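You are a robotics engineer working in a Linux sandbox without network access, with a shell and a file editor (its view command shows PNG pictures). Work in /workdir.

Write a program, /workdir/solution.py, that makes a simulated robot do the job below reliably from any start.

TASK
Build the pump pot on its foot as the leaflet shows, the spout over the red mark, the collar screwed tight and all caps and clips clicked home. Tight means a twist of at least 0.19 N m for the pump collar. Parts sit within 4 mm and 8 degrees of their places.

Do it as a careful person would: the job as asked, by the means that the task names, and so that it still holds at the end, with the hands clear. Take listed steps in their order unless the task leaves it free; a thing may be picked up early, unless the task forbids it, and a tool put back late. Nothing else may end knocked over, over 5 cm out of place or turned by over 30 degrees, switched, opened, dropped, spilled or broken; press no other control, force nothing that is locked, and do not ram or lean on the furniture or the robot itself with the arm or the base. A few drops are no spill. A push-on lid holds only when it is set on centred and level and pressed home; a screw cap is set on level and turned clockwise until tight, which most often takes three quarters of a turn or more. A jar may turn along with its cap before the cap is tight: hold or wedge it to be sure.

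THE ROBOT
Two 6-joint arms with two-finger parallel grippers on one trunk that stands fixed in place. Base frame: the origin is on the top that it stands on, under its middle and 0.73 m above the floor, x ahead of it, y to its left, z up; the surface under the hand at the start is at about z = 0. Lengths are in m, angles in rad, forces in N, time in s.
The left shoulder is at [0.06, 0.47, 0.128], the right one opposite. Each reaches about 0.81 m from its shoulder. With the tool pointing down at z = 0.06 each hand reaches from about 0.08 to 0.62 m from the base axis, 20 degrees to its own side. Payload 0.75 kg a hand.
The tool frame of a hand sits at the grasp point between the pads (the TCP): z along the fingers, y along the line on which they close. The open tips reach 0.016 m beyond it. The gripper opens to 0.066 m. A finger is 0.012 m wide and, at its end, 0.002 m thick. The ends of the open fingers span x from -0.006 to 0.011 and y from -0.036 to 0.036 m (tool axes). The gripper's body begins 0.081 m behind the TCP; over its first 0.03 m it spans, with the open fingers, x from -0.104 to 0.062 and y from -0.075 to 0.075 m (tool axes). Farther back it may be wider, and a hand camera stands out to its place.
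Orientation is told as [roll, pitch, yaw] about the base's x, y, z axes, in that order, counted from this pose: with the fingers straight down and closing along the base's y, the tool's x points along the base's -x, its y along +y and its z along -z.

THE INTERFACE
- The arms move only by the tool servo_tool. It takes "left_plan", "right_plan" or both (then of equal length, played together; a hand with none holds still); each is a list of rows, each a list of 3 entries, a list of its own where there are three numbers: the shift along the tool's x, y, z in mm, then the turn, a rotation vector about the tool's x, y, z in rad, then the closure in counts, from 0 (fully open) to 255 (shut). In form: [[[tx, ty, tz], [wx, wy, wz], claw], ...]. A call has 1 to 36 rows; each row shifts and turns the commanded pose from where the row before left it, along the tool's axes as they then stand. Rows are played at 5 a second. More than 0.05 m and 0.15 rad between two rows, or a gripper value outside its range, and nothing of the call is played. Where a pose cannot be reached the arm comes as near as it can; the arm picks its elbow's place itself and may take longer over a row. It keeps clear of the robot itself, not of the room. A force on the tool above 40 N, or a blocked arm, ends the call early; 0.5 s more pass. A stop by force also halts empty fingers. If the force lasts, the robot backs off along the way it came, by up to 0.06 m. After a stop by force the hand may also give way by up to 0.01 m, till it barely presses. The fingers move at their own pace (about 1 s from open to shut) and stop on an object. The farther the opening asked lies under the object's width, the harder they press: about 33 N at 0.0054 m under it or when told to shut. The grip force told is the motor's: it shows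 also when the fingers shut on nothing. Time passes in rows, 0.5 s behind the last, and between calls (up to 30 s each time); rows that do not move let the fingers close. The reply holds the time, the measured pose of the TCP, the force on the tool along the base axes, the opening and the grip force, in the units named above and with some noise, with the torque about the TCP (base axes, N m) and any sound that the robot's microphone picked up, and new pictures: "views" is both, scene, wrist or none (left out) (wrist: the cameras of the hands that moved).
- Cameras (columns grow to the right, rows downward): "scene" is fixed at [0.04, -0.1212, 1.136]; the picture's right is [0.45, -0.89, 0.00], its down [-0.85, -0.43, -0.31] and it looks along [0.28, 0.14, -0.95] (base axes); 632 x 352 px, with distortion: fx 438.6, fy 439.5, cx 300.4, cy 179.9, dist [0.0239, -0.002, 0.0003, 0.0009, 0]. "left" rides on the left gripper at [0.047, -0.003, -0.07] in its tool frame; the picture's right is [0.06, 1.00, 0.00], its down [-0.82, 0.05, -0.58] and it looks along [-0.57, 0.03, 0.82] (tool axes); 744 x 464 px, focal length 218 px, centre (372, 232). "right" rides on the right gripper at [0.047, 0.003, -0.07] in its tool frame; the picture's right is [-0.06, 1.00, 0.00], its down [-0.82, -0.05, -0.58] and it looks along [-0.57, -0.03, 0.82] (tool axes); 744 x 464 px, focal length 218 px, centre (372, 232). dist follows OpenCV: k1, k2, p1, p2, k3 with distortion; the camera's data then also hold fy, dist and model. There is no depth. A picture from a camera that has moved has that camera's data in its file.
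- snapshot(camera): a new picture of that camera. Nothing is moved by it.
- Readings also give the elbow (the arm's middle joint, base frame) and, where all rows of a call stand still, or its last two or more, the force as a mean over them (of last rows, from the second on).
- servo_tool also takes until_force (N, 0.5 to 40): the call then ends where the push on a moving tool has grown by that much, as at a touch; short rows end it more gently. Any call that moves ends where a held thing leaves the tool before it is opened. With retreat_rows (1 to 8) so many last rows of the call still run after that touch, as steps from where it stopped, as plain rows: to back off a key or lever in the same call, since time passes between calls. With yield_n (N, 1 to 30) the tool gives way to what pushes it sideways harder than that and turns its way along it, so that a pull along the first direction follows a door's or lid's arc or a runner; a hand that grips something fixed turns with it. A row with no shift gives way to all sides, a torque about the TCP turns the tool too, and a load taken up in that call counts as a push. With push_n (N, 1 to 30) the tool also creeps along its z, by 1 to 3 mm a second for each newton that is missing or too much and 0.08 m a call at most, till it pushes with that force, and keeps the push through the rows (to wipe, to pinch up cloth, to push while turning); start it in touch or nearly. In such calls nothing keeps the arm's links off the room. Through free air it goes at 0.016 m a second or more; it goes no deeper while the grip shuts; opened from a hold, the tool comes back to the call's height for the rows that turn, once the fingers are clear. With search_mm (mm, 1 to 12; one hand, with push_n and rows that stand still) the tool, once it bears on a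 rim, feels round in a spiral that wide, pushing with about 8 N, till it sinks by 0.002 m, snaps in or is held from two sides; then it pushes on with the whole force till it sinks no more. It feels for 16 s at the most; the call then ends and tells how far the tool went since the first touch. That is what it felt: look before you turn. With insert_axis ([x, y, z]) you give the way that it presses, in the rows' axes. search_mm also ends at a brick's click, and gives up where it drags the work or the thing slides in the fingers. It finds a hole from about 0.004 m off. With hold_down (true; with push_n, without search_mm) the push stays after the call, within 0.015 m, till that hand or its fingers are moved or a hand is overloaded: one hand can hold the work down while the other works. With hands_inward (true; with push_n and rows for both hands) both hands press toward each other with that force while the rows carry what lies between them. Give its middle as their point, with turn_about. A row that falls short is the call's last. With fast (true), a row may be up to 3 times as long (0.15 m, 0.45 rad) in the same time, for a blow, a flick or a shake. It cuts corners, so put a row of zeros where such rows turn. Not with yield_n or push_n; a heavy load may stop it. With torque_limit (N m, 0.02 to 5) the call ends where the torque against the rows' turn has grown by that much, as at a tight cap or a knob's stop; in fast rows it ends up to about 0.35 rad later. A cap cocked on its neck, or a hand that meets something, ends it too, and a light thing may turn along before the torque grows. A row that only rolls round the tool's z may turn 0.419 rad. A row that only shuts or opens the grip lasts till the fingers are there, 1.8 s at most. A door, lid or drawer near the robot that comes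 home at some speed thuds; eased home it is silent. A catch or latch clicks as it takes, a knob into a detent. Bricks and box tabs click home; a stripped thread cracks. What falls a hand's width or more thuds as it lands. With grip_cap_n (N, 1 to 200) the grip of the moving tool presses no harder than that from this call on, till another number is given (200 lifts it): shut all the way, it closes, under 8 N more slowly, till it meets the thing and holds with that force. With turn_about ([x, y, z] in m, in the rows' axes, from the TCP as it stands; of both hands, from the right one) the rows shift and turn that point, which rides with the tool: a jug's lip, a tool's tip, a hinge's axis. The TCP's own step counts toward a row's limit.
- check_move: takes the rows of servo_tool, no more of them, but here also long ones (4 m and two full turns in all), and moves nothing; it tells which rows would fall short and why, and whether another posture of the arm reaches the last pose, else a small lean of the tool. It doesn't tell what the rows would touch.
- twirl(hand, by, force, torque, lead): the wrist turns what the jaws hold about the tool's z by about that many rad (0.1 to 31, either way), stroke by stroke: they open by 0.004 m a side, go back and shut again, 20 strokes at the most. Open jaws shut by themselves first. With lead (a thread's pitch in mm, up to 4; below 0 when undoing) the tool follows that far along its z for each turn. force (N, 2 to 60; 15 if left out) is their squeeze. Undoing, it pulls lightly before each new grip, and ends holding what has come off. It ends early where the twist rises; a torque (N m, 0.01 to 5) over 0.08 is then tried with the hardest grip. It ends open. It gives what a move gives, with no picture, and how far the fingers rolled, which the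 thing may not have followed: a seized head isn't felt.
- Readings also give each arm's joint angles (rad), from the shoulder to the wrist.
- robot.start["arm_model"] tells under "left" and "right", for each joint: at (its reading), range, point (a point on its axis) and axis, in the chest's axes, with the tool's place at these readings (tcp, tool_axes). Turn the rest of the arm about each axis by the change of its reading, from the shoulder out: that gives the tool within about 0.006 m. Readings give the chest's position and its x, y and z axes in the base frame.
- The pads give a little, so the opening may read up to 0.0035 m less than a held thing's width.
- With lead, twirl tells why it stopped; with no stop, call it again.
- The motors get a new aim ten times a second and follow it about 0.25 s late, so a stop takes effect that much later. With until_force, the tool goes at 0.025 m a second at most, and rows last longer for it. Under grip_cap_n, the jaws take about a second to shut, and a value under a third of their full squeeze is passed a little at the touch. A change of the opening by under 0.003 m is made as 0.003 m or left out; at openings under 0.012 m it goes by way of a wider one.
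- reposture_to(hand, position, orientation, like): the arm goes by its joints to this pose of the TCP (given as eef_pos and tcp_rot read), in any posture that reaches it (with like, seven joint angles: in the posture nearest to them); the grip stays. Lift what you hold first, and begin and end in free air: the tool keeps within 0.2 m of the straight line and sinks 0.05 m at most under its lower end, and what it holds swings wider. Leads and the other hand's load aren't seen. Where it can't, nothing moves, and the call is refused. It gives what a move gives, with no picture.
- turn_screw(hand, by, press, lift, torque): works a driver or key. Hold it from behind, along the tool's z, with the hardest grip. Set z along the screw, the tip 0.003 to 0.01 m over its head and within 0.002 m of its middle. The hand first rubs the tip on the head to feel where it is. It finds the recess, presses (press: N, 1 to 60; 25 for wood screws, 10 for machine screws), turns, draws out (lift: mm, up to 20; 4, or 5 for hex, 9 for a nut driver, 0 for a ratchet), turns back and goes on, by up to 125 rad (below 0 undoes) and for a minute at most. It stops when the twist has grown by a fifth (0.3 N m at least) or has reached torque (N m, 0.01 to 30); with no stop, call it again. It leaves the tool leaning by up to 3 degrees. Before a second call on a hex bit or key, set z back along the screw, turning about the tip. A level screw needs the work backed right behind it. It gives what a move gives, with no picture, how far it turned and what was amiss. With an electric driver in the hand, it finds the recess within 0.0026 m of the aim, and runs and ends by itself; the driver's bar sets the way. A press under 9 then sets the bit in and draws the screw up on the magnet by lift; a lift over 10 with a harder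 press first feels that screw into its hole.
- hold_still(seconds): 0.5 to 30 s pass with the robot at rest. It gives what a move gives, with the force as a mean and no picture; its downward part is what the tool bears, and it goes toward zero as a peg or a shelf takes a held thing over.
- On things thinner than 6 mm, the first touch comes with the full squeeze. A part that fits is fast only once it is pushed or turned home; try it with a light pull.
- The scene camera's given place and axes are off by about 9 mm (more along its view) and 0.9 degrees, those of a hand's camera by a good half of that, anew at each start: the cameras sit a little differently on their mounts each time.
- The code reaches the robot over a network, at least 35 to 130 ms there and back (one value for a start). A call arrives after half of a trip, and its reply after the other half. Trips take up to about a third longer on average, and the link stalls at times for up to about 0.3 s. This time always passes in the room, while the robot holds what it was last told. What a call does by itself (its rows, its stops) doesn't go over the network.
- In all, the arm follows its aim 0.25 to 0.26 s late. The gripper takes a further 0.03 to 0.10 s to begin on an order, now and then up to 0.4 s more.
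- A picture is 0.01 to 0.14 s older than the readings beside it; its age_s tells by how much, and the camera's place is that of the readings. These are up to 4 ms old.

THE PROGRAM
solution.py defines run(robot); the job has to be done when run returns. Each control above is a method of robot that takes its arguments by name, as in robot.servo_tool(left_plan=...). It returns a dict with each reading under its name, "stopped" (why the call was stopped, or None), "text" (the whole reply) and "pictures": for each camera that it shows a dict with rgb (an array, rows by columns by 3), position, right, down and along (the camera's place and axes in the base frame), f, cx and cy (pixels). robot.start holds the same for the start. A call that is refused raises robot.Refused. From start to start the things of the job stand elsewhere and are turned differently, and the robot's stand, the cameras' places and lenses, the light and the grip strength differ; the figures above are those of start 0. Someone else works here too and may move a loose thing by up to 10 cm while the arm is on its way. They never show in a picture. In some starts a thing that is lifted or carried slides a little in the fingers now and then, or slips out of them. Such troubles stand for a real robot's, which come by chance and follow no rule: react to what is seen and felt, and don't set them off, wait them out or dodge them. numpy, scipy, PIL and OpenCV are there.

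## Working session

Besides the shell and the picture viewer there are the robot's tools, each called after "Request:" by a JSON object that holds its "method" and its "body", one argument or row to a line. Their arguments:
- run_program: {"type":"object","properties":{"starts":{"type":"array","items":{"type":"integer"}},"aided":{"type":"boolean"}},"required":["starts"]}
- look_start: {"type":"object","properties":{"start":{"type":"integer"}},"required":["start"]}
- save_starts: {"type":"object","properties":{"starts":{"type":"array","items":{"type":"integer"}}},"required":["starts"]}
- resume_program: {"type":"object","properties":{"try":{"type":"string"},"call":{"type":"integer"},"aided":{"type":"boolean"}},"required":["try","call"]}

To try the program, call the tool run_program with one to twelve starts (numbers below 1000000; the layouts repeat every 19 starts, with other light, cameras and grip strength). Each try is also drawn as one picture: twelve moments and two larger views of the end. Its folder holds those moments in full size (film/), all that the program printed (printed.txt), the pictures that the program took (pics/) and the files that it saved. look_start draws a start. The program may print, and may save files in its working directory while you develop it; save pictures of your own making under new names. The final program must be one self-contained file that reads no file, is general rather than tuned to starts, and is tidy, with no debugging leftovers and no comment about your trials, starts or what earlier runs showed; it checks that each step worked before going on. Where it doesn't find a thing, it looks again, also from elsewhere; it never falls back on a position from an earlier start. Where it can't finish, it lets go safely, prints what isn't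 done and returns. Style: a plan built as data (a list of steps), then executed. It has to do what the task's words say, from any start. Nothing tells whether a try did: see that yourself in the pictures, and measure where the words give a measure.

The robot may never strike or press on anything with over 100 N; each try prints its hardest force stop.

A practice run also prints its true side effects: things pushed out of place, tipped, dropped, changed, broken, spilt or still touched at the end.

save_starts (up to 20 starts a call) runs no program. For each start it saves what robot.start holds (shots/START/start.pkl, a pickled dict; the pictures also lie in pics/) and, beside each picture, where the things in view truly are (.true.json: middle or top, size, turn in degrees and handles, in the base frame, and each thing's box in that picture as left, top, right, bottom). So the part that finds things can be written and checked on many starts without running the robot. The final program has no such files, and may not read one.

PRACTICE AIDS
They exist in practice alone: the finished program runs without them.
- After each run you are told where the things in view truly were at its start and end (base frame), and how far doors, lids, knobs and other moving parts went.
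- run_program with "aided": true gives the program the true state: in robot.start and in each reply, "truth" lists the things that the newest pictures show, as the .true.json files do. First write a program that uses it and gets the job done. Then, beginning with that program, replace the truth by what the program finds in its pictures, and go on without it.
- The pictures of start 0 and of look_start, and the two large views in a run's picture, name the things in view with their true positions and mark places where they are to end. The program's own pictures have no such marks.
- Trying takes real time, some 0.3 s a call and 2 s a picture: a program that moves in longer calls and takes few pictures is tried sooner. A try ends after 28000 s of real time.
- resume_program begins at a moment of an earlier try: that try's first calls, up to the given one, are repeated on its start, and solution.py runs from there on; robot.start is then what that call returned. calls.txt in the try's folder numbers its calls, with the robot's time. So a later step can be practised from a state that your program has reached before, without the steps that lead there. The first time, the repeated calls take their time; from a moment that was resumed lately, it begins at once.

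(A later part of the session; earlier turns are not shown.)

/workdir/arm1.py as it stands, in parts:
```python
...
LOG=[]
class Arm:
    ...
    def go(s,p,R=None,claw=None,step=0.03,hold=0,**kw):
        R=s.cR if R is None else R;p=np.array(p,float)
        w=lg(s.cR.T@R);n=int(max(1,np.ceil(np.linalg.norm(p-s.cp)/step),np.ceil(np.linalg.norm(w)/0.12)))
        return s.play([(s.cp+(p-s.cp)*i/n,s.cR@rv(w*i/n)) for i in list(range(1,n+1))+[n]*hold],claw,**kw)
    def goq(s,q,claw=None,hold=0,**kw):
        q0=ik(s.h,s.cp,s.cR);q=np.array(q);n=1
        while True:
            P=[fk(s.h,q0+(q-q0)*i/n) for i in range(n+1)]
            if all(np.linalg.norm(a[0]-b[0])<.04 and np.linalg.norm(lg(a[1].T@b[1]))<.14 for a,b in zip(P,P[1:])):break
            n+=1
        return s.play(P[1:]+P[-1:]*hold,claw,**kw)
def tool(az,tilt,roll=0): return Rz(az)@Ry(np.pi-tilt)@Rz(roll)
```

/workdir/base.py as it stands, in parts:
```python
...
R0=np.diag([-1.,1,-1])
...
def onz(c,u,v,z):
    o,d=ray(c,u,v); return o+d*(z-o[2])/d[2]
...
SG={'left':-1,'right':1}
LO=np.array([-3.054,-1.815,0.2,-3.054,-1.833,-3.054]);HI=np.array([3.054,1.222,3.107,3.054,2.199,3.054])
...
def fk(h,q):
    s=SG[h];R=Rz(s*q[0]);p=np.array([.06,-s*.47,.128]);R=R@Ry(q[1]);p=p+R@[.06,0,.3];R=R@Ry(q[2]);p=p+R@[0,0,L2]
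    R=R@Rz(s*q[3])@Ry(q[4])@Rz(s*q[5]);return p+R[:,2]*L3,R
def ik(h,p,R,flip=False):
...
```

```bash
cd /workdir; cat > vw.py <<'EOF'
from base import *
def pics(path):
    out=[]
    for e in pickle.load(open(path,'rb')):
        d=e[3] if isinstance(e,tuple) else e
        for k,c in d.get('pictures',{}).items(): out.append((k,c,d))
    return out
def gam(rgb,g=0.6): return (255*(rgb[...,::-1]/255.)**g).astype('uint8')
def sheet(ims,n,name='v/a.png',s=1):
    H=max(i.shape[0] for i in ims);W=max(i.shape[1] for i in ims)
    ims=[cv2.copyMakeBorder(np.ascontiguousarray(i),0,H-i.shape[0],0,W-i.shape[1],0) for i in ims]
    ims+=[ims[0]*0]*(-len(ims)%n)
    im=np.vstack([np.hstack(ims[i:i+n]) for i in range(0,len(ims),n)])
    cv2.imwrite(name,cv2.resize(im,None,fx=s,fy=s,interpolation=cv2.INTER_AREA if s<1 else cv2.INTER_CUBIC))
EOF
python3 -c "
from vw import *
P=pics('runs/006_start1/LOG.pkl');print([(k,list(d.keys())[-4:]) for k,c,d in P][:4])
sheet([gam(P[i][1]['rgb'],.5)[::-1,::-1][:,172:572] for i in (0,1,2,8)],4,'v/a.png',1.2)
sheet([gam(P[i][1]['rgb'],.6) for i in (3,5,7,9)],2,'v/b.png')
"
```

```text
[('right', ['text', 'taken', 'truth', 'pictures']), ('right', ['text', 'taken', 'truth', 'pictures']), ('right', ['text', 'taken', 'truth', 'pictures']), ('left', ['chest position', 'chest axes', 'truth', 'pictures'])]
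```

View /workdir/v/a.png

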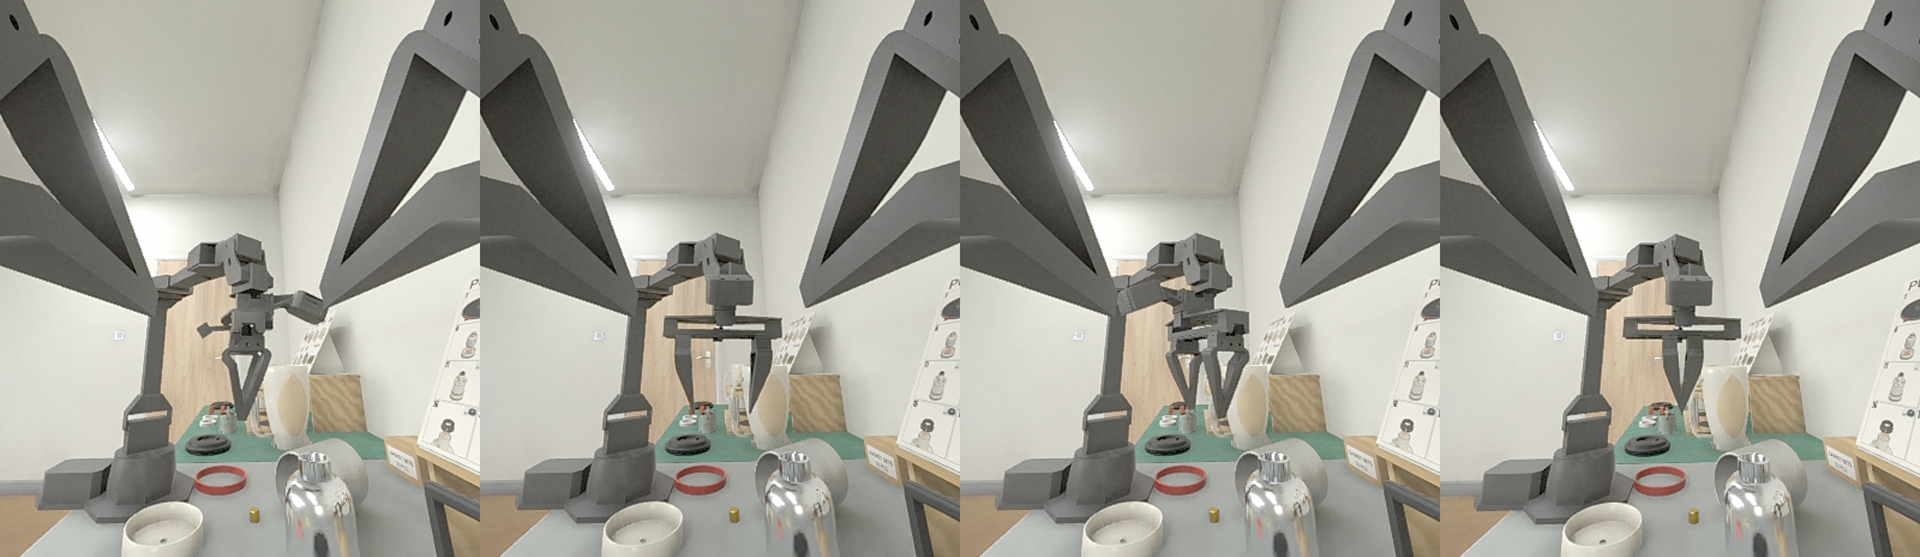

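View /workdir/v/b.png

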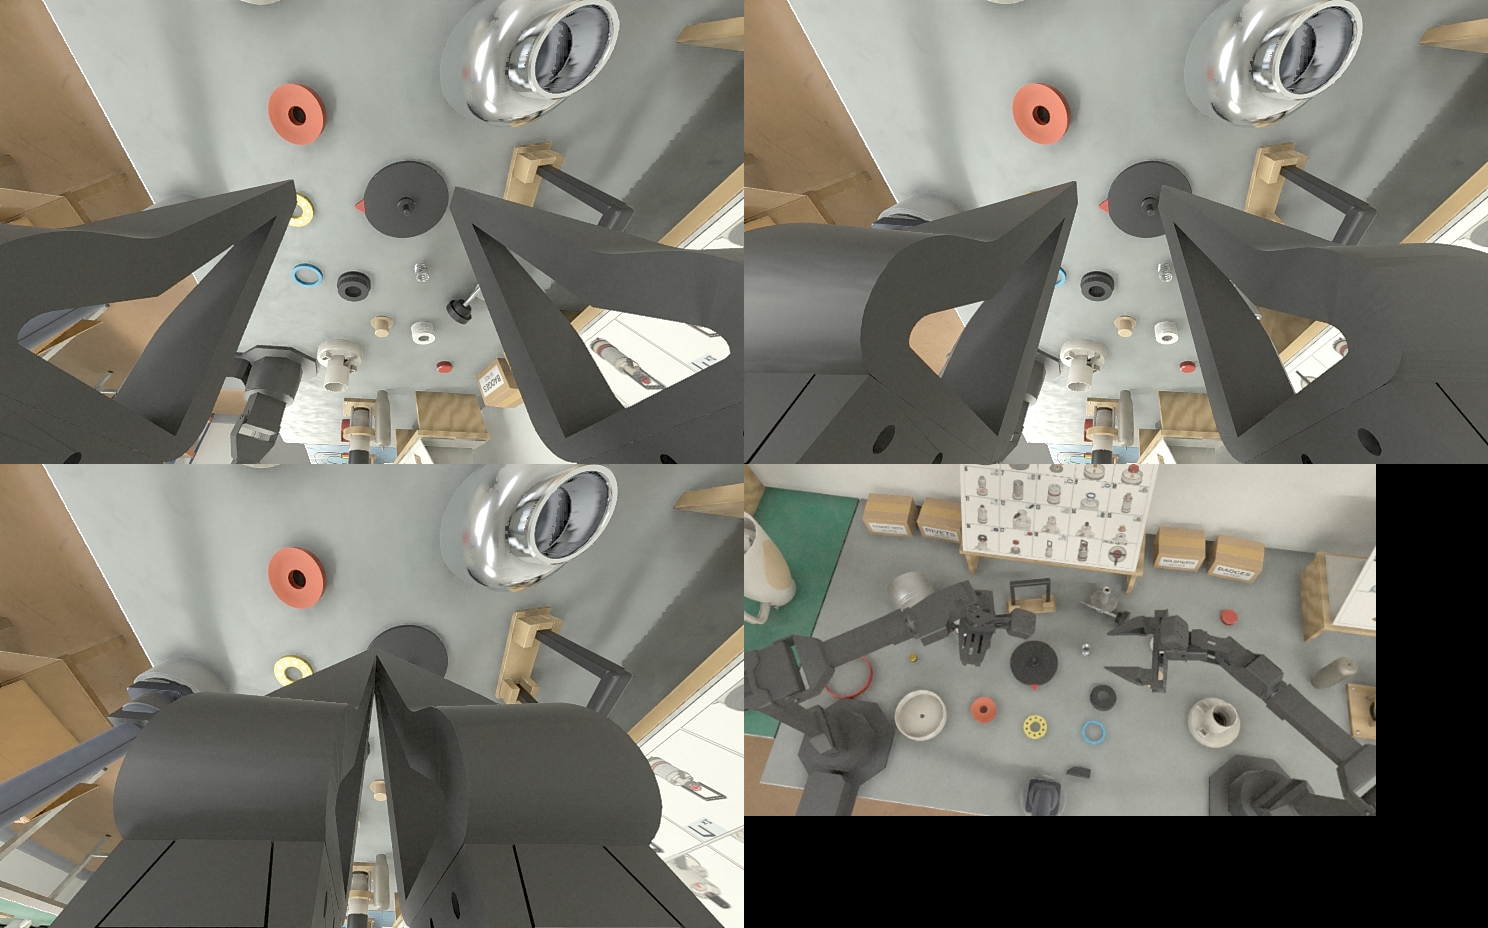

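```bash
cd /workdir; cat > plan1.py <<'EOF'
def brot(a,ax):
    c,s=np.cos(a),np.sin(a);R=np.zeros(a.shape+(3,3));i,j=(ax+1)%3,(ax+2)%3
    R[...,ax,ax]=1;R[...,i,i]=c;R[...,j,j]=c;R[...,i,j]=-s;R[...,j,i]=s;return R
def hand_balls(w):
    B=[]
    for s in(-1,1):
        for z,hx,r in((.013,.004,.003),(.003,.006,.004),(-.01,.009,.005),(-.025,.013,.007),(-.045,.018,.011),(-.068,.015,.014)):
            B+=[(.003+x,s*(w/2+r*.8),z,r) for x in(-hx,hx)]
    B+=[(x,y,-.094,.017) for x in(-.017,.017) for y in np.linspace(-.062,.062,6)]
    B+=[(.054,0,-.078,.014),(-.082,0,-.108,.031),(-.045,0,-.12,.022),(0,0,-.125,.035),(0,0,-.165,.042),(0,0,-.2,.042)]
    return np.array(B)
def balls(h,Q,HB):
    Q=np.atleast_2d(Q);s=SG[h];o=np.array([.06,-s*.47,.128])
    U=brot(s*Q[:,0],2)@brot(Q[:,1],1);e=o+U@[.06,0,.3];F=U@brot(Q[:,2],1);T=F@brot(s*Q[:,3],2)@brot(Q[:,4],1)@brot(s*Q[:,5],2)
    p=e+F[:,:,2]*L2+T[:,:,2]*L3
    P=np.concatenate([p[:,None]+HB[:,:3]@T.transpose(0,2,1),e[:,None]+np.linspace(0,.25,6)[:,None]*F[:,None,:,2],o+np.linspace(.1,.3,4)[:,None]*U[:,None,:,2]],1)
    return P,np.r_[HB[:,3],.055,.045,.035,.035,.04,.04,.04,.04,.045,.05]
def sdf(P,cyl,boxes=()):
    d=P[...,2].copy()
    for c,a,r,l in cyl:
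        v=P-c;t=v@a;u=np.sqrt(np.maximum((v*v).sum(-1)-t*t,0))-r;t=abs(t)-l
        d=np.minimum(d,np.hypot(np.maximum(u,0),np.maximum(t,0))+np.minimum(np.maximum(u,t),0))
    for c,R,hs in boxes:
        v=abs((P-c)@R)-hs;d=np.minimum(d,np.linalg.norm(np.maximum(v,0),axis=-1)+np.minimum(v.max(-1),0))
    return d
UP=np.array([0,0,1.])
def clear(h,Q,W,w=.066):
    P,r=balls(h,Q,hand_balls(w));d=(sdf(P,*W)-r).min(1)
    n=len(r)-10
    return np.minimum(d,(sdf(P[:,:n],[(np.array([.06,-SG[h]*.47,.08]),UP,.08,.1)])-r[:n]).min(1))
def okq(q): return q is not None and (q>LO+.05).all() and (q<HI-.05).all() and q[2]>.5 and q[4]>.25
def route(h,a,b,W,m=.015,rng=np.random.default_rng(0)):
    def ok(L):
        Q=np.vstack([np.linspace(x,y,int(abs(x-y).max()/.04)+2) for x,y in zip(L,L[1:])]);return clear(h,Q,W).min()>m
    if ok([a,b]): return [b]
    (pa,Ra),(pb,Rb)=fk(h,a),fk(h,b)
    for it in range(300):
        z=rng.uniform(.1,.3);V=[]
        for p,R,q in((pa,Ra,a),(pb,Rb,b)):
            V.append(ik(h,np.r_[p[:2]+rng.normal(0,1,2)*min(it,50)*.001,max(z,p[2])],R))
        if all(okq(v) for v in V) and ok([a]+V+[b]): return V+[b]
def world(T,lx):
    C=[(np.array([0,0,.4]),UP,.06,.4)]
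    for t in T.values():
        c=np.array(t['centre']);s=t['size']
        if t['name']=='steel jacket': C.append((c,UP,.085,.055))
        elif t['name']=='riser tube': C.append((c,UP,.075,.035))
        else: C.append((c,UP,max(s[:2])/2,t['foot_top_z'][1]/2))
    return C,[(np.array([lx+.2,.05,.2]),np.eye(3),np.array([.2,.24,.3])),(np.array([lx+.3,0,0]),np.eye(3),np.array([.2,2,.09]))]
EOF
cat > ex3.py <<'EOF'
def run(robot):
    T={t['name']:t for t in robot.start['truth']}
    print(robot.start['truth'].__class__,len(T))
    A={h:Arm(robot,h) for h in('left','right')}
    A['right'].go([0.28,-0.45,0.25]);A['left'].go([0.28,0.45,0.25])
    LOG.append(robot.snapshot(camera='scene'))
    for n,c,s in EXTRA: T[n]=dict(name=n,centre=c,size=s,foot_top_z=[0,s[2]])
    W=world(T,LX);rng=np.random.default_rng(1)
    for h in A:
        a=A[h]
        for n,t in T.items():
            c=np.array(t['centre'])
            if (c[1]>0.02)!=(h=='left'): continue
            size=max(t['size']);used=[]
            for el in ((80,50,50,25,25) if size>.1 or 'spout' in n else (75,45,22)):
                best=None
                for it in range(400):
                    az=rng.uniform(-np.pi,np.pi);e=np.radians(el+rng.uniform(-5,5));D=rng.uniform(.06,.2)+size*.3
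                    if any(u[0]==el and np.cos(u[1]-az)>0 for u in used): continue
                    off=rng.uniform(0.05,.2) if size>.06 else rng.uniform(0.1,.9)
                    R=tool(az,np.pi/2-e-off);cam=c-D*np.array([np.cos(az)*np.cos(e),np.sin(az)*np.cos(e),-np.sin(e)])
                    p=cam-R@[.047,0,-.07];q=ik(h,p,R)
                    if not okq(q) or (best and best[0]<D) or clear(h,q,W)[0]<.025: continue
                    best=(D,q,az)
                if not best: print('no view',n,el);continue
                used.append((el,best[2]));r=route(h,ik(h,a.cp,a.cR),best[1],W,.02)
                if not r: print('no route',n,el);continue
                for q in r[:-1]: a.goq(q)
                d=a.goq(r[-1],hold=2,views='wrist');d['what']=n
        r=route(h,ik(h,a.cp,a.cR),ik(h,[.28,-SG[h]*.45,.25],R0),W)
        for q in r: a.goq(q)
    pickle.dump(LOG,open('LOG.pkl','wb'))
EOF
python3 -c "
from vw import *
P=pics('runs/006_start1/LOG.pkl');c=P[-1][1];print(P[-1][2]['truth'][0], [t['name'] for t in P[3][2]['truth']])
for s,L in ((1,[(862,425,.01),(1455,458,.014),(680,255,.135),(1172,322,.135)]),):
  c=pickle.load(open(f'shots/{s}/start.pkl','rb'))['pictures']['scene']
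  for u,v,z in L: print(onz(c,u/3,v/3,z))
print(onz(c,1105-744,605-464,0.0))
"
```

```text
{'name': 'turntable foot', 'centre': [0.312, 0.067, 0.016], 'size': [0.12, 0.132, 0.032], 'yaw': -81.0, 'tilt': 0, 'foot_top_z': [0.0, 0.032]} ['turntable foot', 'ball ring', 'bottom pan', 'liner seat', 'wide glass liner', 'trim band', 'neck seal', 'riser tube', 'pump bellows', 'pump spring', 'push plate', 'pivot cap', 'steel jacket', 'pot shoulder', 'pouring spout', 'pump collar']
[0.48959487 0.10522267 0.01      ]
[ 0.53027769 -0.40436657  0.014     ]
[0.55815626 0.2637058  0.135     ]
[ 0.55347312 -0.13911041  0.135     ]
[ 0.52508184 -0.08637675  0.        ]
```

```bash
cd /workdir; cat > ex3b.py <<'EOF'
LX=0.545
EXTRA=[('handle',[.49,.105,.06],[.14,.14,.12]),('stand',[.52,-.086,.025],[.07,.07,.05]),('press cap',[.53,-.404,.007],[.04,.04,.014])]
EOF
cat base.py arm1.py plan1.py ex3b.py ex3.py > solution.py
```

```text
(no output)
```

Request:
{"method": "run_program", "body": {
  "starts": [1],
  "aided": true
}}

```text
start 1: the program ran to its end; ended at 507 s after 190 calls; force stops 0; side effects: none; picture: runs/007_start1/film.png
truly, at the start (base frame, m): turntable foot middle [0.312, 0.067, 0.016], turned -81.0 degrees; ball ring middle [0.159, 0.042, 0.004], turned 76.0 degrees; bottom pan middle [0.146, 0.313, 0.014], turned 157.0 degrees; liner seat middle [0.18, 0.169, 0.012], turned -67.0 degrees; wide glass liner middle [0.363, 0.23, 0.067], turned 179.0 degrees; trim band middle [0.22, 0.516, 0.008], turned 157.0 degrees; neck seal middle [0.166, -0.097, 0.004], turned -69.0 degrees; riser tube middle [0.48, -0.088, 0.017], turned -19.0 degrees; pump bellows middle [0.413, -0.241, 0.014], turned 139.0 degrees; pump spring middle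 [0.368, -0.056, 0.014], turned 47.0 degrees; push plate middle [0.32, -0.232, 0.014], turned -126.0 degrees; pivot cap middle [0.287, 0.368, 0.008], turned -79.0 degrees; steel jacket middle [0.409, 0.377, 0.054], turned 125.0 degrees; pot shoulder middle [0.229, -0.375, 0.041], turned 137.0 degrees; pouring spout middle [0.07, -0.072, 0.007], turned 136.0 degrees; pump collar middle [0.253, -0.111, 0.011], turned -91.0 degrees
truly, at the end (base frame, m): turntable foot middle [0.312, 0.067, 0.016], turned -81.0 degrees; ball ring middle [0.159, 0.042, 0.004], turned 76.0 degrees; bottom pan middle [0.146, 0.313, 0.014], turned 157.0 degrees; liner seat middle [0.18, 0.169, 0.012], turned -67.0 degrees; wide glass liner middle [0.363, 0.23, 0.067], turned 179.0 degrees; trim band middle [0.22, 0.516, 0.008], turned 157.0 degrees; neck seal middle [0.166, -0.097, 0.004], turned -69.0 degrees; riser tube middle [0.48, -0.088, 0.017], turned -19.0 degrees; pump bellows middle [0.413, -0.241, 0.014], turned 139.0 degrees; pump spring middle [0.368, -0.056, 0.014], turned 47.0 degrees; push plate middle [0.32, -0.232, 0.014], turned -126.0 degrees; pivot cap middle [0.287, 0.368, 0.008], turned -79.0 degrees; steel jacket middle [0.409, 0.377, 0.054], turned 125.0 degrees; pot shoulder middle [0.229, -0.375, 0.041], turned 137.0 degrees; pouring spout middle [0.07, -0.072, 0.007], turned 136.0 degrees; pump collar middle [0.253, -0.111, 0.011], turned -91.0 degrees
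<class 'list'> 16
no view turntable foot 25
no view steel jacket 25
no view handle 80
no view handle 50
no view handle 25
no view riser tube 25
no view pouring spout 80
no view stand 75
```

```bash
cd /workdir; cat >> vw.py <<'EOF'
def proj(c,P):
    X=np.asarray(P)-c['position'];z=X@c['along'];return np.stack([X@c['right']/z*c['f']+c['cx'],X@c['down']/z*c['f']+c['cy']],-1)
def look(c,P,half,n=380):
    a=np.asarray(P)-c['position'];D=np.linalg.norm(a);a=a/D;r=np.cross(a,[0,0,1]);r/=np.linalg.norm(r);d=np.cross(a,r)
    u,v=np.meshgrid(*[np.linspace(-half,half,n)]*2);m=proj(c,np.asarray(P)+u[...,None]*r+v[...,None]*d).astype('f')
    return cv2.remap(c['rgb'],m[...,0],m[...,1],cv2.INTER_CUBIC)
EOF
python3 -c "
from vw import *
exec(open('ex3b.py').read())
P=pics('runs/007_start1/LOG.pkl');T={t['name']:t for t in P[0][2]['truth']}
for n,c,s in EXTRA: T[n]=dict(name=n,centre=c,size=s)
I=[]
for i,(k,c,d) in enumerate(P):
    if 'what' in d:
        t=T[d['what']];im=np.ascontiguousarray(gam(look(c,t['centre'],max(t['size'])*.6+.012,310),.65));cv2.putText(im,str(i),(3,20),0,.7,(255,0,0),2);I.append(im)
print(len(I));sheet(I[:30],6,'v/a.png');sheet(I[30:],6,'v/b.png')
"
```

```text
67
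```

View /workdir/v/a.png

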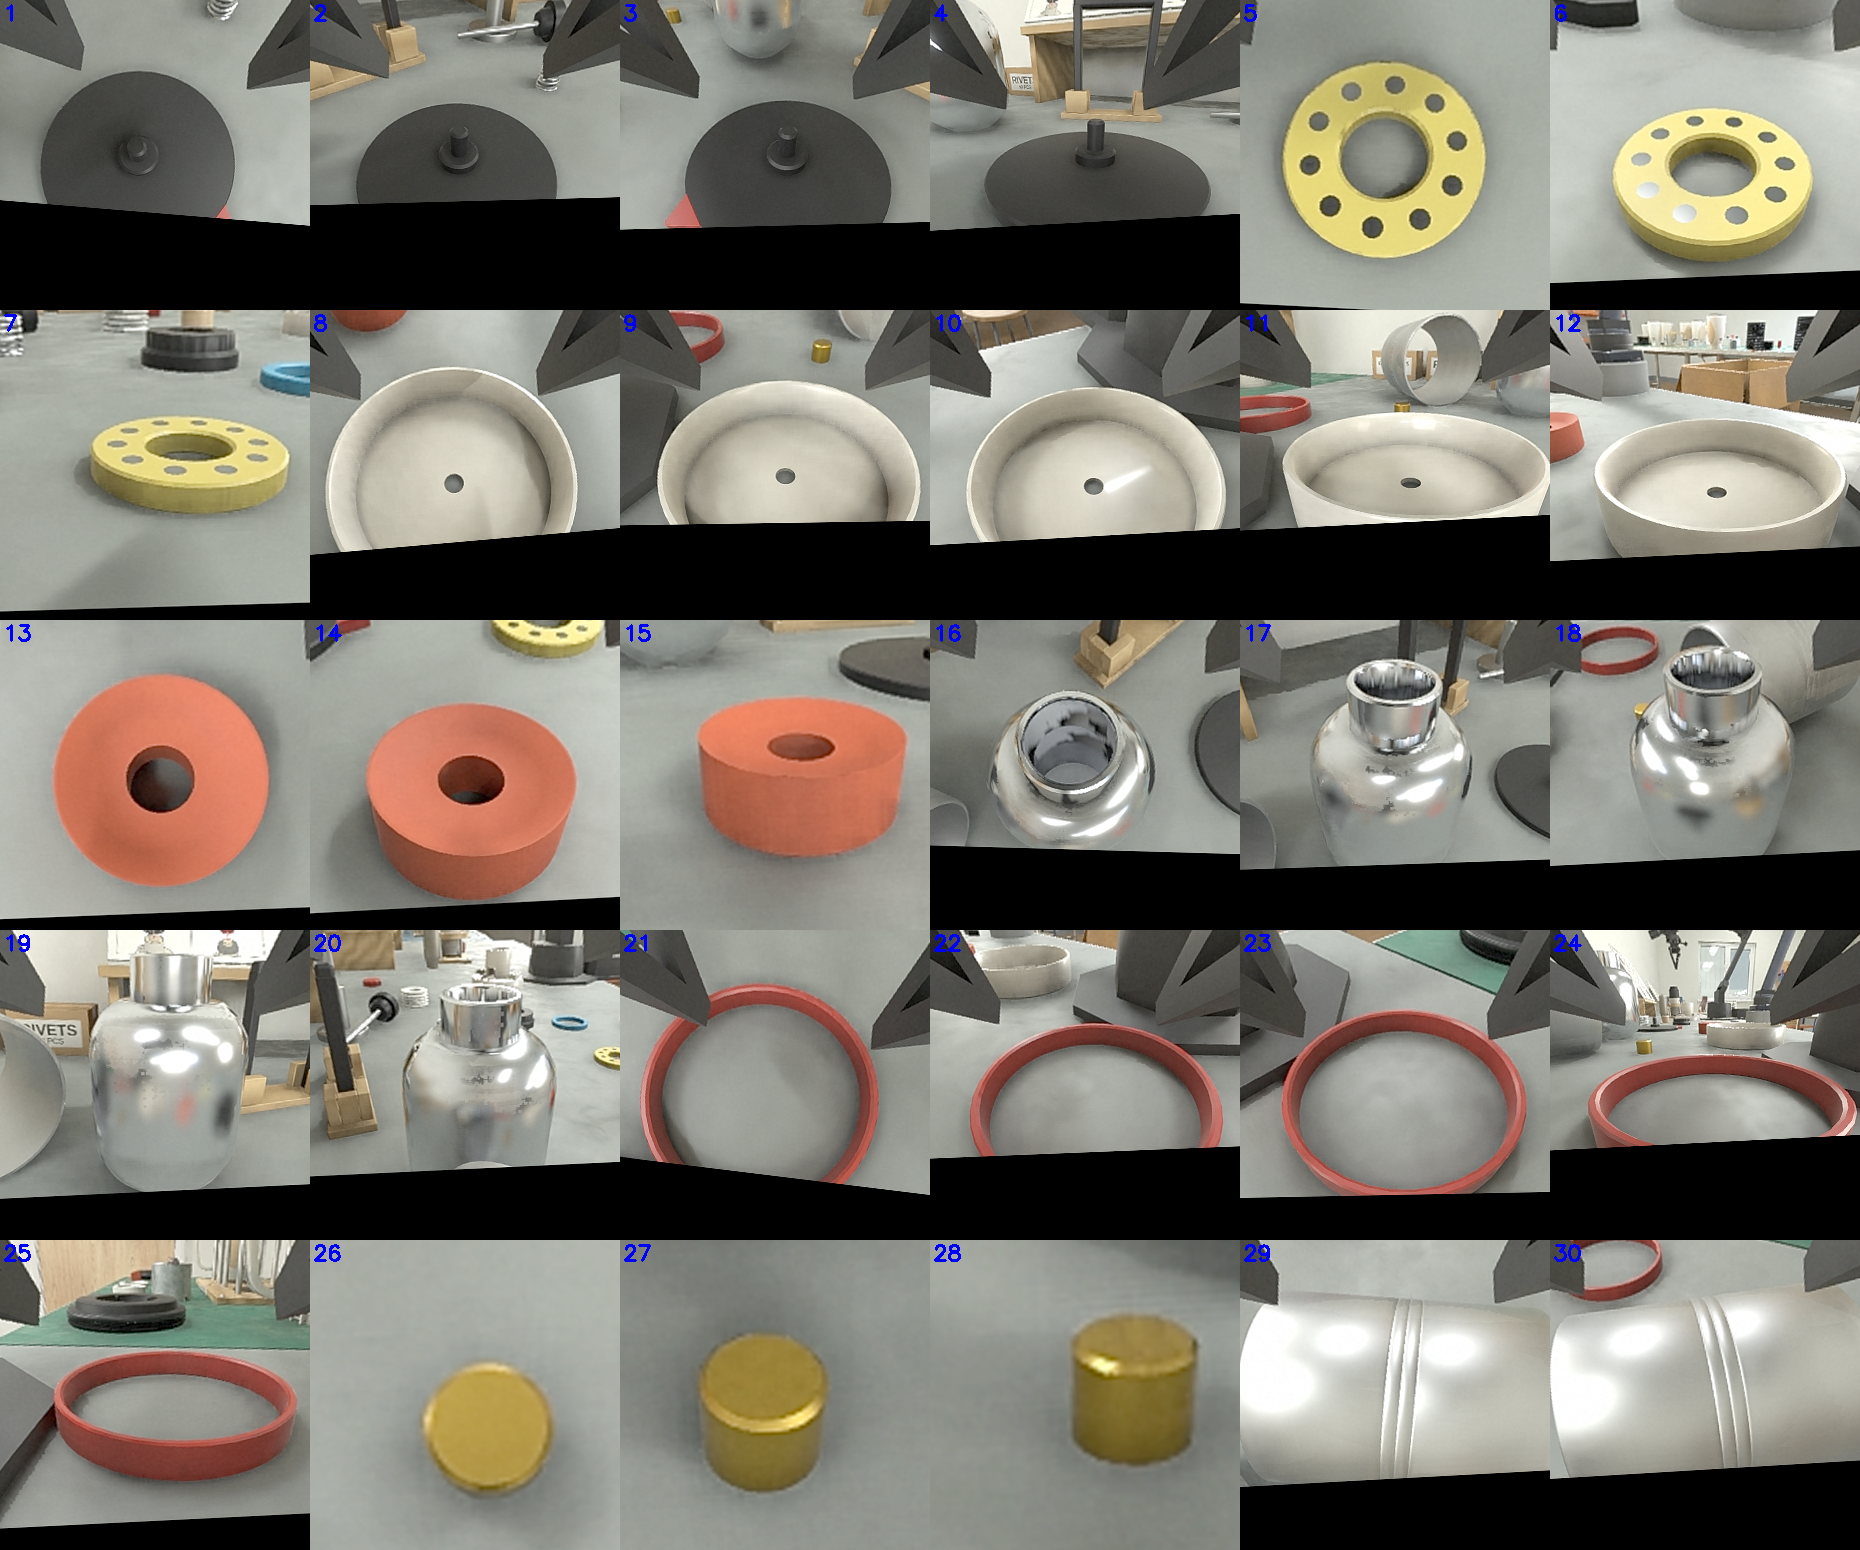

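View /workdir/v/b.png

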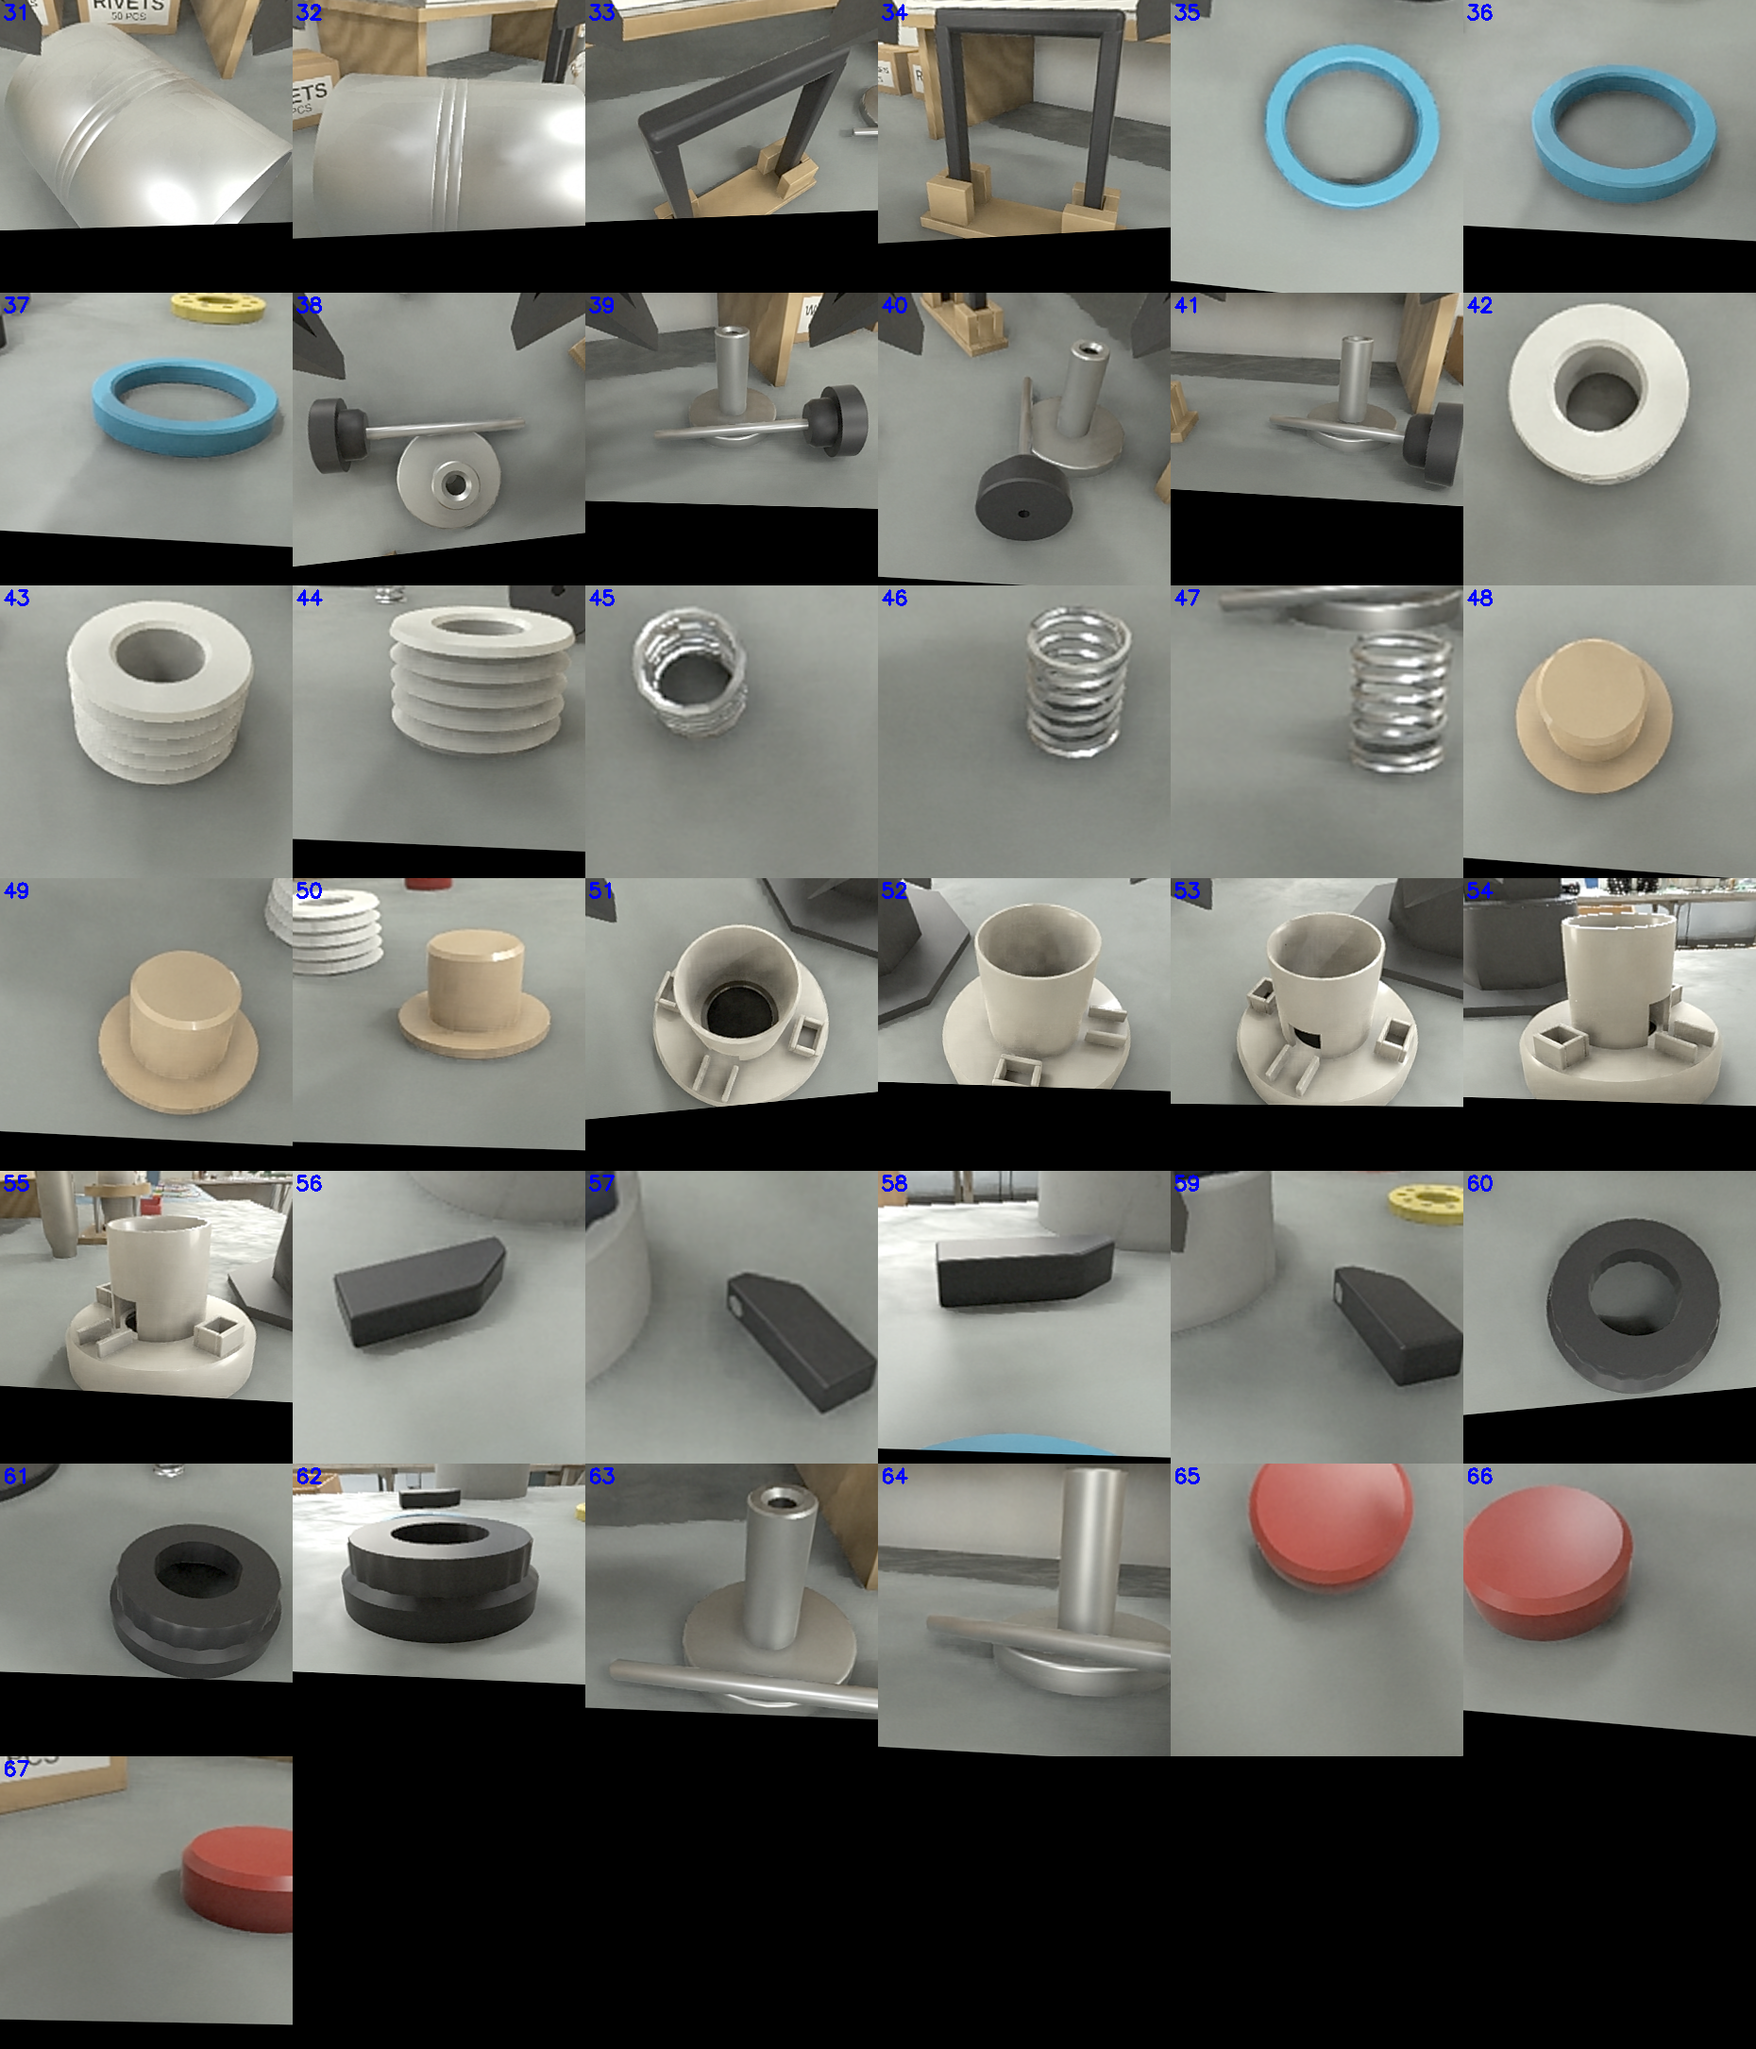

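```bash
cd /workdir; ls runs/007_start1/pics | head -12; cat > vis1.py <<'EOF'
from scipy.spatial import ConvexHull
def unit(v): return v/np.maximum(np.linalg.norm(v,axis=-1,keepdims=True),1e-12)
def pose(R=np.eye(3),p=(0,0,0)):
    T=np.eye(4);T[:3,:3]=R;T[:3,3]=p;return T
def inv(T): return pose(T[:3,:3].T,-T[:3,:3].T@T[:3,3])
def apply(T,P): return P@T[:3,:3].T+T[:3,3]
def box(x0,x1,y0,y1,z0,z1): return [(x,y,z) for x in(x0,x1) for y in(y0,y1) for z in(z0,z1)]
class Shape:
    """profile: (r,z) mm, anticlockwise (out along the bottom, up the outside)"""
    def __init__(s,profile=(),blocks=()):
        s.prof=np.array(profile,float).reshape(-1,2)/1000
        s.seg=np.roll(s.prof,-1,0)-s.prof;s.nrm=unit(s.seg[:,::-1]*[1,-1])
        s.blocks=[np.array(b,float)/1000 for b in blocks];s.hulls=[];E=[]
        for k,b in enumerate(s.blocks):
            H=ConvexHull(b);s.hulls.append(np.unique(H.equations.round(6),axis=0))
            for f,nb in enumerate(H.neighbors):
                for j,g in enumerate(nb):
                    if g>f and H.equations[f,:3]@H.equations[g,:3]<.999:
                        a,c=np.delete(H.simplices[f],j);E.append((b[a],b[c],H.equations[f,:3],H.equations[g,:3]))
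        s.lines=E
        s.size=max([np.linalg.norm(b,axis=1).max() for b in s.blocks]+list(np.linalg.norm(s.prof,axis=1)))
    def edges(s,eye,step):
        P=[];T=[];A=[];B=[];I=[]
        def add(p,t,a,b,i):
            P.append(p);I.append(np.full(len(p),i))
            for L,v in((T,t),(A,a),(B,b)): L.append(np.broadcast_to(v,p.shape))
        rho,az=np.hypot(eye[0],eye[1]),np.arctan2(eye[1],eye[0])
        for i,(r,z) in enumerate(s.prof):
            n0,n1=s.nrm[i-1],s.nrm[i]
            if r>0:
                a=az+np.linspace(0,2*np.pi,int(2*np.pi*r/step)+6,endpoint=False);u=np.c_[np.cos(a),np.sin(a),0*a]
                add(u*r+UP*z,np.cross(UP,u),u*n0[0]+UP*n0[1],u*n1[0]+UP*n1[1],i)
            k=n1[0]*r-n1[1]*(eye[2]-z)
            if abs(k)<abs(n1[0])*rho and r+s.seg[i,0]/2>0:
                m=int(np.linalg.norm(s.seg[i])/step+.6);q=s.prof[i]+(np.arange(m)[:,None]+.5)/max(m,1)*s.seg[i]
                for sg in(-1,1):
                    a=az+sg*np.arccos(k/n1[0]/rho);u=np.array([np.cos(a),np.sin(a),0]);n=u*n1[0]+UP*n1[1];v=unit(eye-u*r-UP*z)*.3
                    add(q[:,:1]*u+q[:,1:]*UP,unit(u*s.seg[i,0]+UP*s.seg[i,1]),n+v,n-v,100+i)
        for i,(a,b,n0,n1) in enumerate(s.lines):
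            m=int(np.linalg.norm(b-a)/step+.6);add(a+(np.arange(m)[:,None]+.5)/max(m,1)*(b-a),unit(b-a),n0,n1,200+i)
        P,T,A,B,I=map(np.concatenate,(P,T,A,B,I));V=eye-P
        fa,fb=(A*V).sum(1)>0,(B*V).sum(1)>0;N=unit(A+B)
        k=(fa!=fb)|(fa&((A*B).sum(1)<.85));k[k]=~s.hides(eye,P[k]+N[k]*2e-4)
        return P[k],T[k],N[k],(fa!=fb)[k],I[k]
    def hides(s,eye,P):
        D=P-eye;hit=np.zeros(len(P),bool)
        if len(s.prof):
            a,b=s.nrm.T;c=(s.nrm*s.prof).sum(1)-b*eye[2];e=b*D[:,2:]
            qa=a*a*(D[:,:2]**2).sum(1)[:,None]-e*e;qb=a*a*(D[:,:2]@eye[:2])[:,None]+c*e;qc=a*a*(eye[:2]@eye[:2])-c*c
            disc=qb*qb-qa*qc;qa=np.where(abs(qa)<1e-16,1e-16,qa)
            for sg in(-1,1):
                t=(-qb+sg*np.sqrt(np.maximum(disc,0)))/qa
                r=np.hypot(eye[0]+t*D[:,:1],eye[1]+t*D[:,1:2])-s.prof[:,0];z=eye[2]+t*D[:,2:]-s.prof[:,1]
                u=(r*s.seg[:,0]+z*s.seg[:,1])/(s.seg**2).sum(1)
                hit|=((disc>-1e-16)&(t>0)&(t<1)&(u>=0)&(u<=1)&(abs(r*a+z*b)<1e-5)).any(1)
        for H in s.hulls:
            o=H[:,:3]@eye+H[:,3];d=D@H[:,:3].T;t=-o/np.where(abs(d)<1e-12,1e-12,d)
            hit|=np.where(d<0,t,0).max(1,initial=0)<np.where(d>=0,t,1).min(1,initial=1)
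        return hit
class View:
    def __init__(s,c):
        rgb=c['rgb']
        if 'dist' in c:
            K=np.array([[c['f'],0,c['cx']],[0,c['fy'],c['cy']],[0,0,1]]);K2=K.copy();K2[1,1]=c['f']
            rgb=cv2.undistort(rgb,K,np.array(c['dist']),None,K2)
        s.rgb=rgb;s.f=c['f'];s.c=np.array([c['cx'],c['cy']])-PIX
        s.read=pose(Rot.from_matrix(np.c_[c['right'],c['down'],c['along']]).as_matrix(),c['position']);s.T=s.read.copy()
        s.free=np.zeros(rgb.shape[:2],np.uint8);s.free[3:-3,3:-3]=1
    def pix(s,X): return X[...,:2]/np.maximum(X[...,2:],1e-4)*s.f+s.c
    def at(s,P): return s.pix(apply(inv(s.T),P))
    def sees(s,uv):
        h,w=s.free.shape;return s.free[np.clip(uv[...,1]+.5,0,h-1).astype(int),np.clip(uv[...,0]+.5,0,w-1).astype(int)]>0
    def sample(s,uv):
        m=uv.reshape(len(uv),-1,2).astype(np.float32)
        return cv2.remap(s.rgb.astype(np.float32),m,None,cv2.INTER_CUBIC,borderMode=cv2.BORDER_REPLICATE).reshape(uv.shape[:-1]+(3,))
    def outline(s,shape,T,others=(),px=3.):
        M=inv(s.T)@T;eye=inv(M)[:3,3]
        P,Tn,N,sil,I=shape.edges(eye,px*max(np.linalg.norm(eye),.06)/s.f)
        X=apply(M,P);uv=s.pix(X);k=(X[:,2]>.01)&s.sees(uv)
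        for o,To in others:
            if k.any():
                Q=inv(To)@T;k[k]=~o.hides(apply(Q,eye),apply(Q,P[k]+N[k]*3e-4))
        P,Tn,N,sil,I,X,uv=(a[k] for a in(P,Tn,N,sil,I,X,uv))
        n=unit(s.pix(X+Tn@M[:3,:3].T*1e-4)-uv)[:,::-1]*[1,-1]
        n*=np.where(((s.pix(X+N@M[:3,:3].T*1e-4)-uv)*n).sum(1)<0,-1,1)[:,None]
        return P,uv,n,sil,I
    def steps(s,uv,n,reach):
        d=np.arange(-reach-1,reach+1.01,.5)
        g=uv[:,None,None]+d[:,None,None]*n[:,None,None]+np.array([-1.3,0,1.3])[:,None]*(n[:,::-1]*[1,-1])[:,None,None]
        C=s.sample(g).mean(2);G=np.linalg.norm(C[:,3:]-C[:,:-3],axis=2);d=(d[3:]+d[:-3])/2
        a,b,c=G[:,:-2],G[:,1:-1],G[:,2:];top=(b>a)&(b>=c)
        off=d[1:-1]+.25*(a-c)/np.minimum(a-2*b+c,-1e-6)*top
        lvl=C.mean(2);k=b/(6+.1*lvl[:,2:-3])
        return off,top*k*k/(1+k*k)*(1+.15*np.log1p(k))
PIX=0.5
def pick_edge(off,w,at,sig):
    k=(w*np.exp(-.5*((off-at[:,None])/sig)**2)).argmax(1);i=np.arange(len(k));return off[i,k],w[i,k]
EOF
cat > shapes1.py <<'EOF'
def ringp(r0,r1,z0,z1,co=0,ci=0):
    p=[(r0,z0),(r1,z0)]+([(r1,z1-co),(r1-co,z1)] if co else [(r1,z1)])+([(r0+ci,z1),(r0,z1-ci)] if ci else [(r0,z1)])
    return p
PROF={
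'turntable foot':[(0,0),(60,0),(60,5),(59,6),(11.5,6),(11.5,12),(10.5,13),(4.5,13),(4.5,31),(3.5,32),(0,32)],
'ball ring':ringp(12.5,28,0,8,1,1),
'bottom pan':[(5,0),(58.5,0),(58.5,28),(56.5,28),(55,26),(55,3),(5,3)],
'liner seat':[(10,0),(29,0),(29,23),(10,19)],
'wide glass liner':[(0,0),(20,0),(34,6),(42,16),(44,26),(44,90),(41,102),(33,110),(21.5,114),(21.5,134),(18,134),(18,110),(0,110)],
'trim band':ringp(55,58.5,0,16,1,0),
'neck seal':ringp(22,28,0,8,1,0),
'pivot cap':ringp(0,9,0,16,1),
'pump bellows':[(12,0),(22,0),(24.5,3),(24.5,26),(23,28),(13,28),(12,27)],
'push plate':[(0,0),(24.5,0),(24.5,3),(15,3),(15,27),(14,28),(0,28)],
'pump collar':[(27,0),(32.5,0),(32.5,9),(29,12),(29,22),(16,22),(16,18),(27,18)],
'press cap':ringp(0,19.5,0,14,1.5),
'pot shoulder':[(55,0),(58.5,0),(58.5,19),(55,22),(27.5,22),(27.5,82),(25.5,82),(25.5,22),(20,22),(20,19),(55,19)],
'steel jacket':[(53,0),(54,0),(54,130),(53,130)],
}
EOF
python3 -c "
from vw import *
P=pics('runs/007_start1/LOG.pkl');print(P[5][2]['truth'][:2]);print(P[5][2]['text'][-300:])"
```

```text
000_left.json
000_left.png
000_right.json
000_right.png
000_scene.json
000_scene.png
004_scene.json
004_scene.png
007_left.json
007_left.png
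011_left.json
011_left.png
[{'name': 'turntable foot', 'centre': [0.312, 0.067, 0.016], 'size': [0.12, 0.132, 0.032], 'yaw': -81.0, 'tilt': 0, 'foot_top_z': [0.0, 0.032]}, {'name': 'ball ring', 'centre': [0.159, 0.042, 0.004], 'size': [0.056, 0.056, 0.008], 'yaw': 76.0, 'tilt': 0, 'foot_top_z': [0.0, 0.008]}]

right_gripper_force: 0.0
right_joint angles: [0.084, -0.452, 0.0, 1.948, 0.009, 1.658, 0.082]
right_elbow: [-0.0169, -0.476, 0.4241]
left joints allow a turn about the tool's z of: [3.84, -2.094]
chest position: [0.0001, 0.0002, 0.128]
chest axes: [[1.0, 0.0, 0.0], [0.0, 1.0, 0.0], [0.0, 0.0, 1.0]]
```

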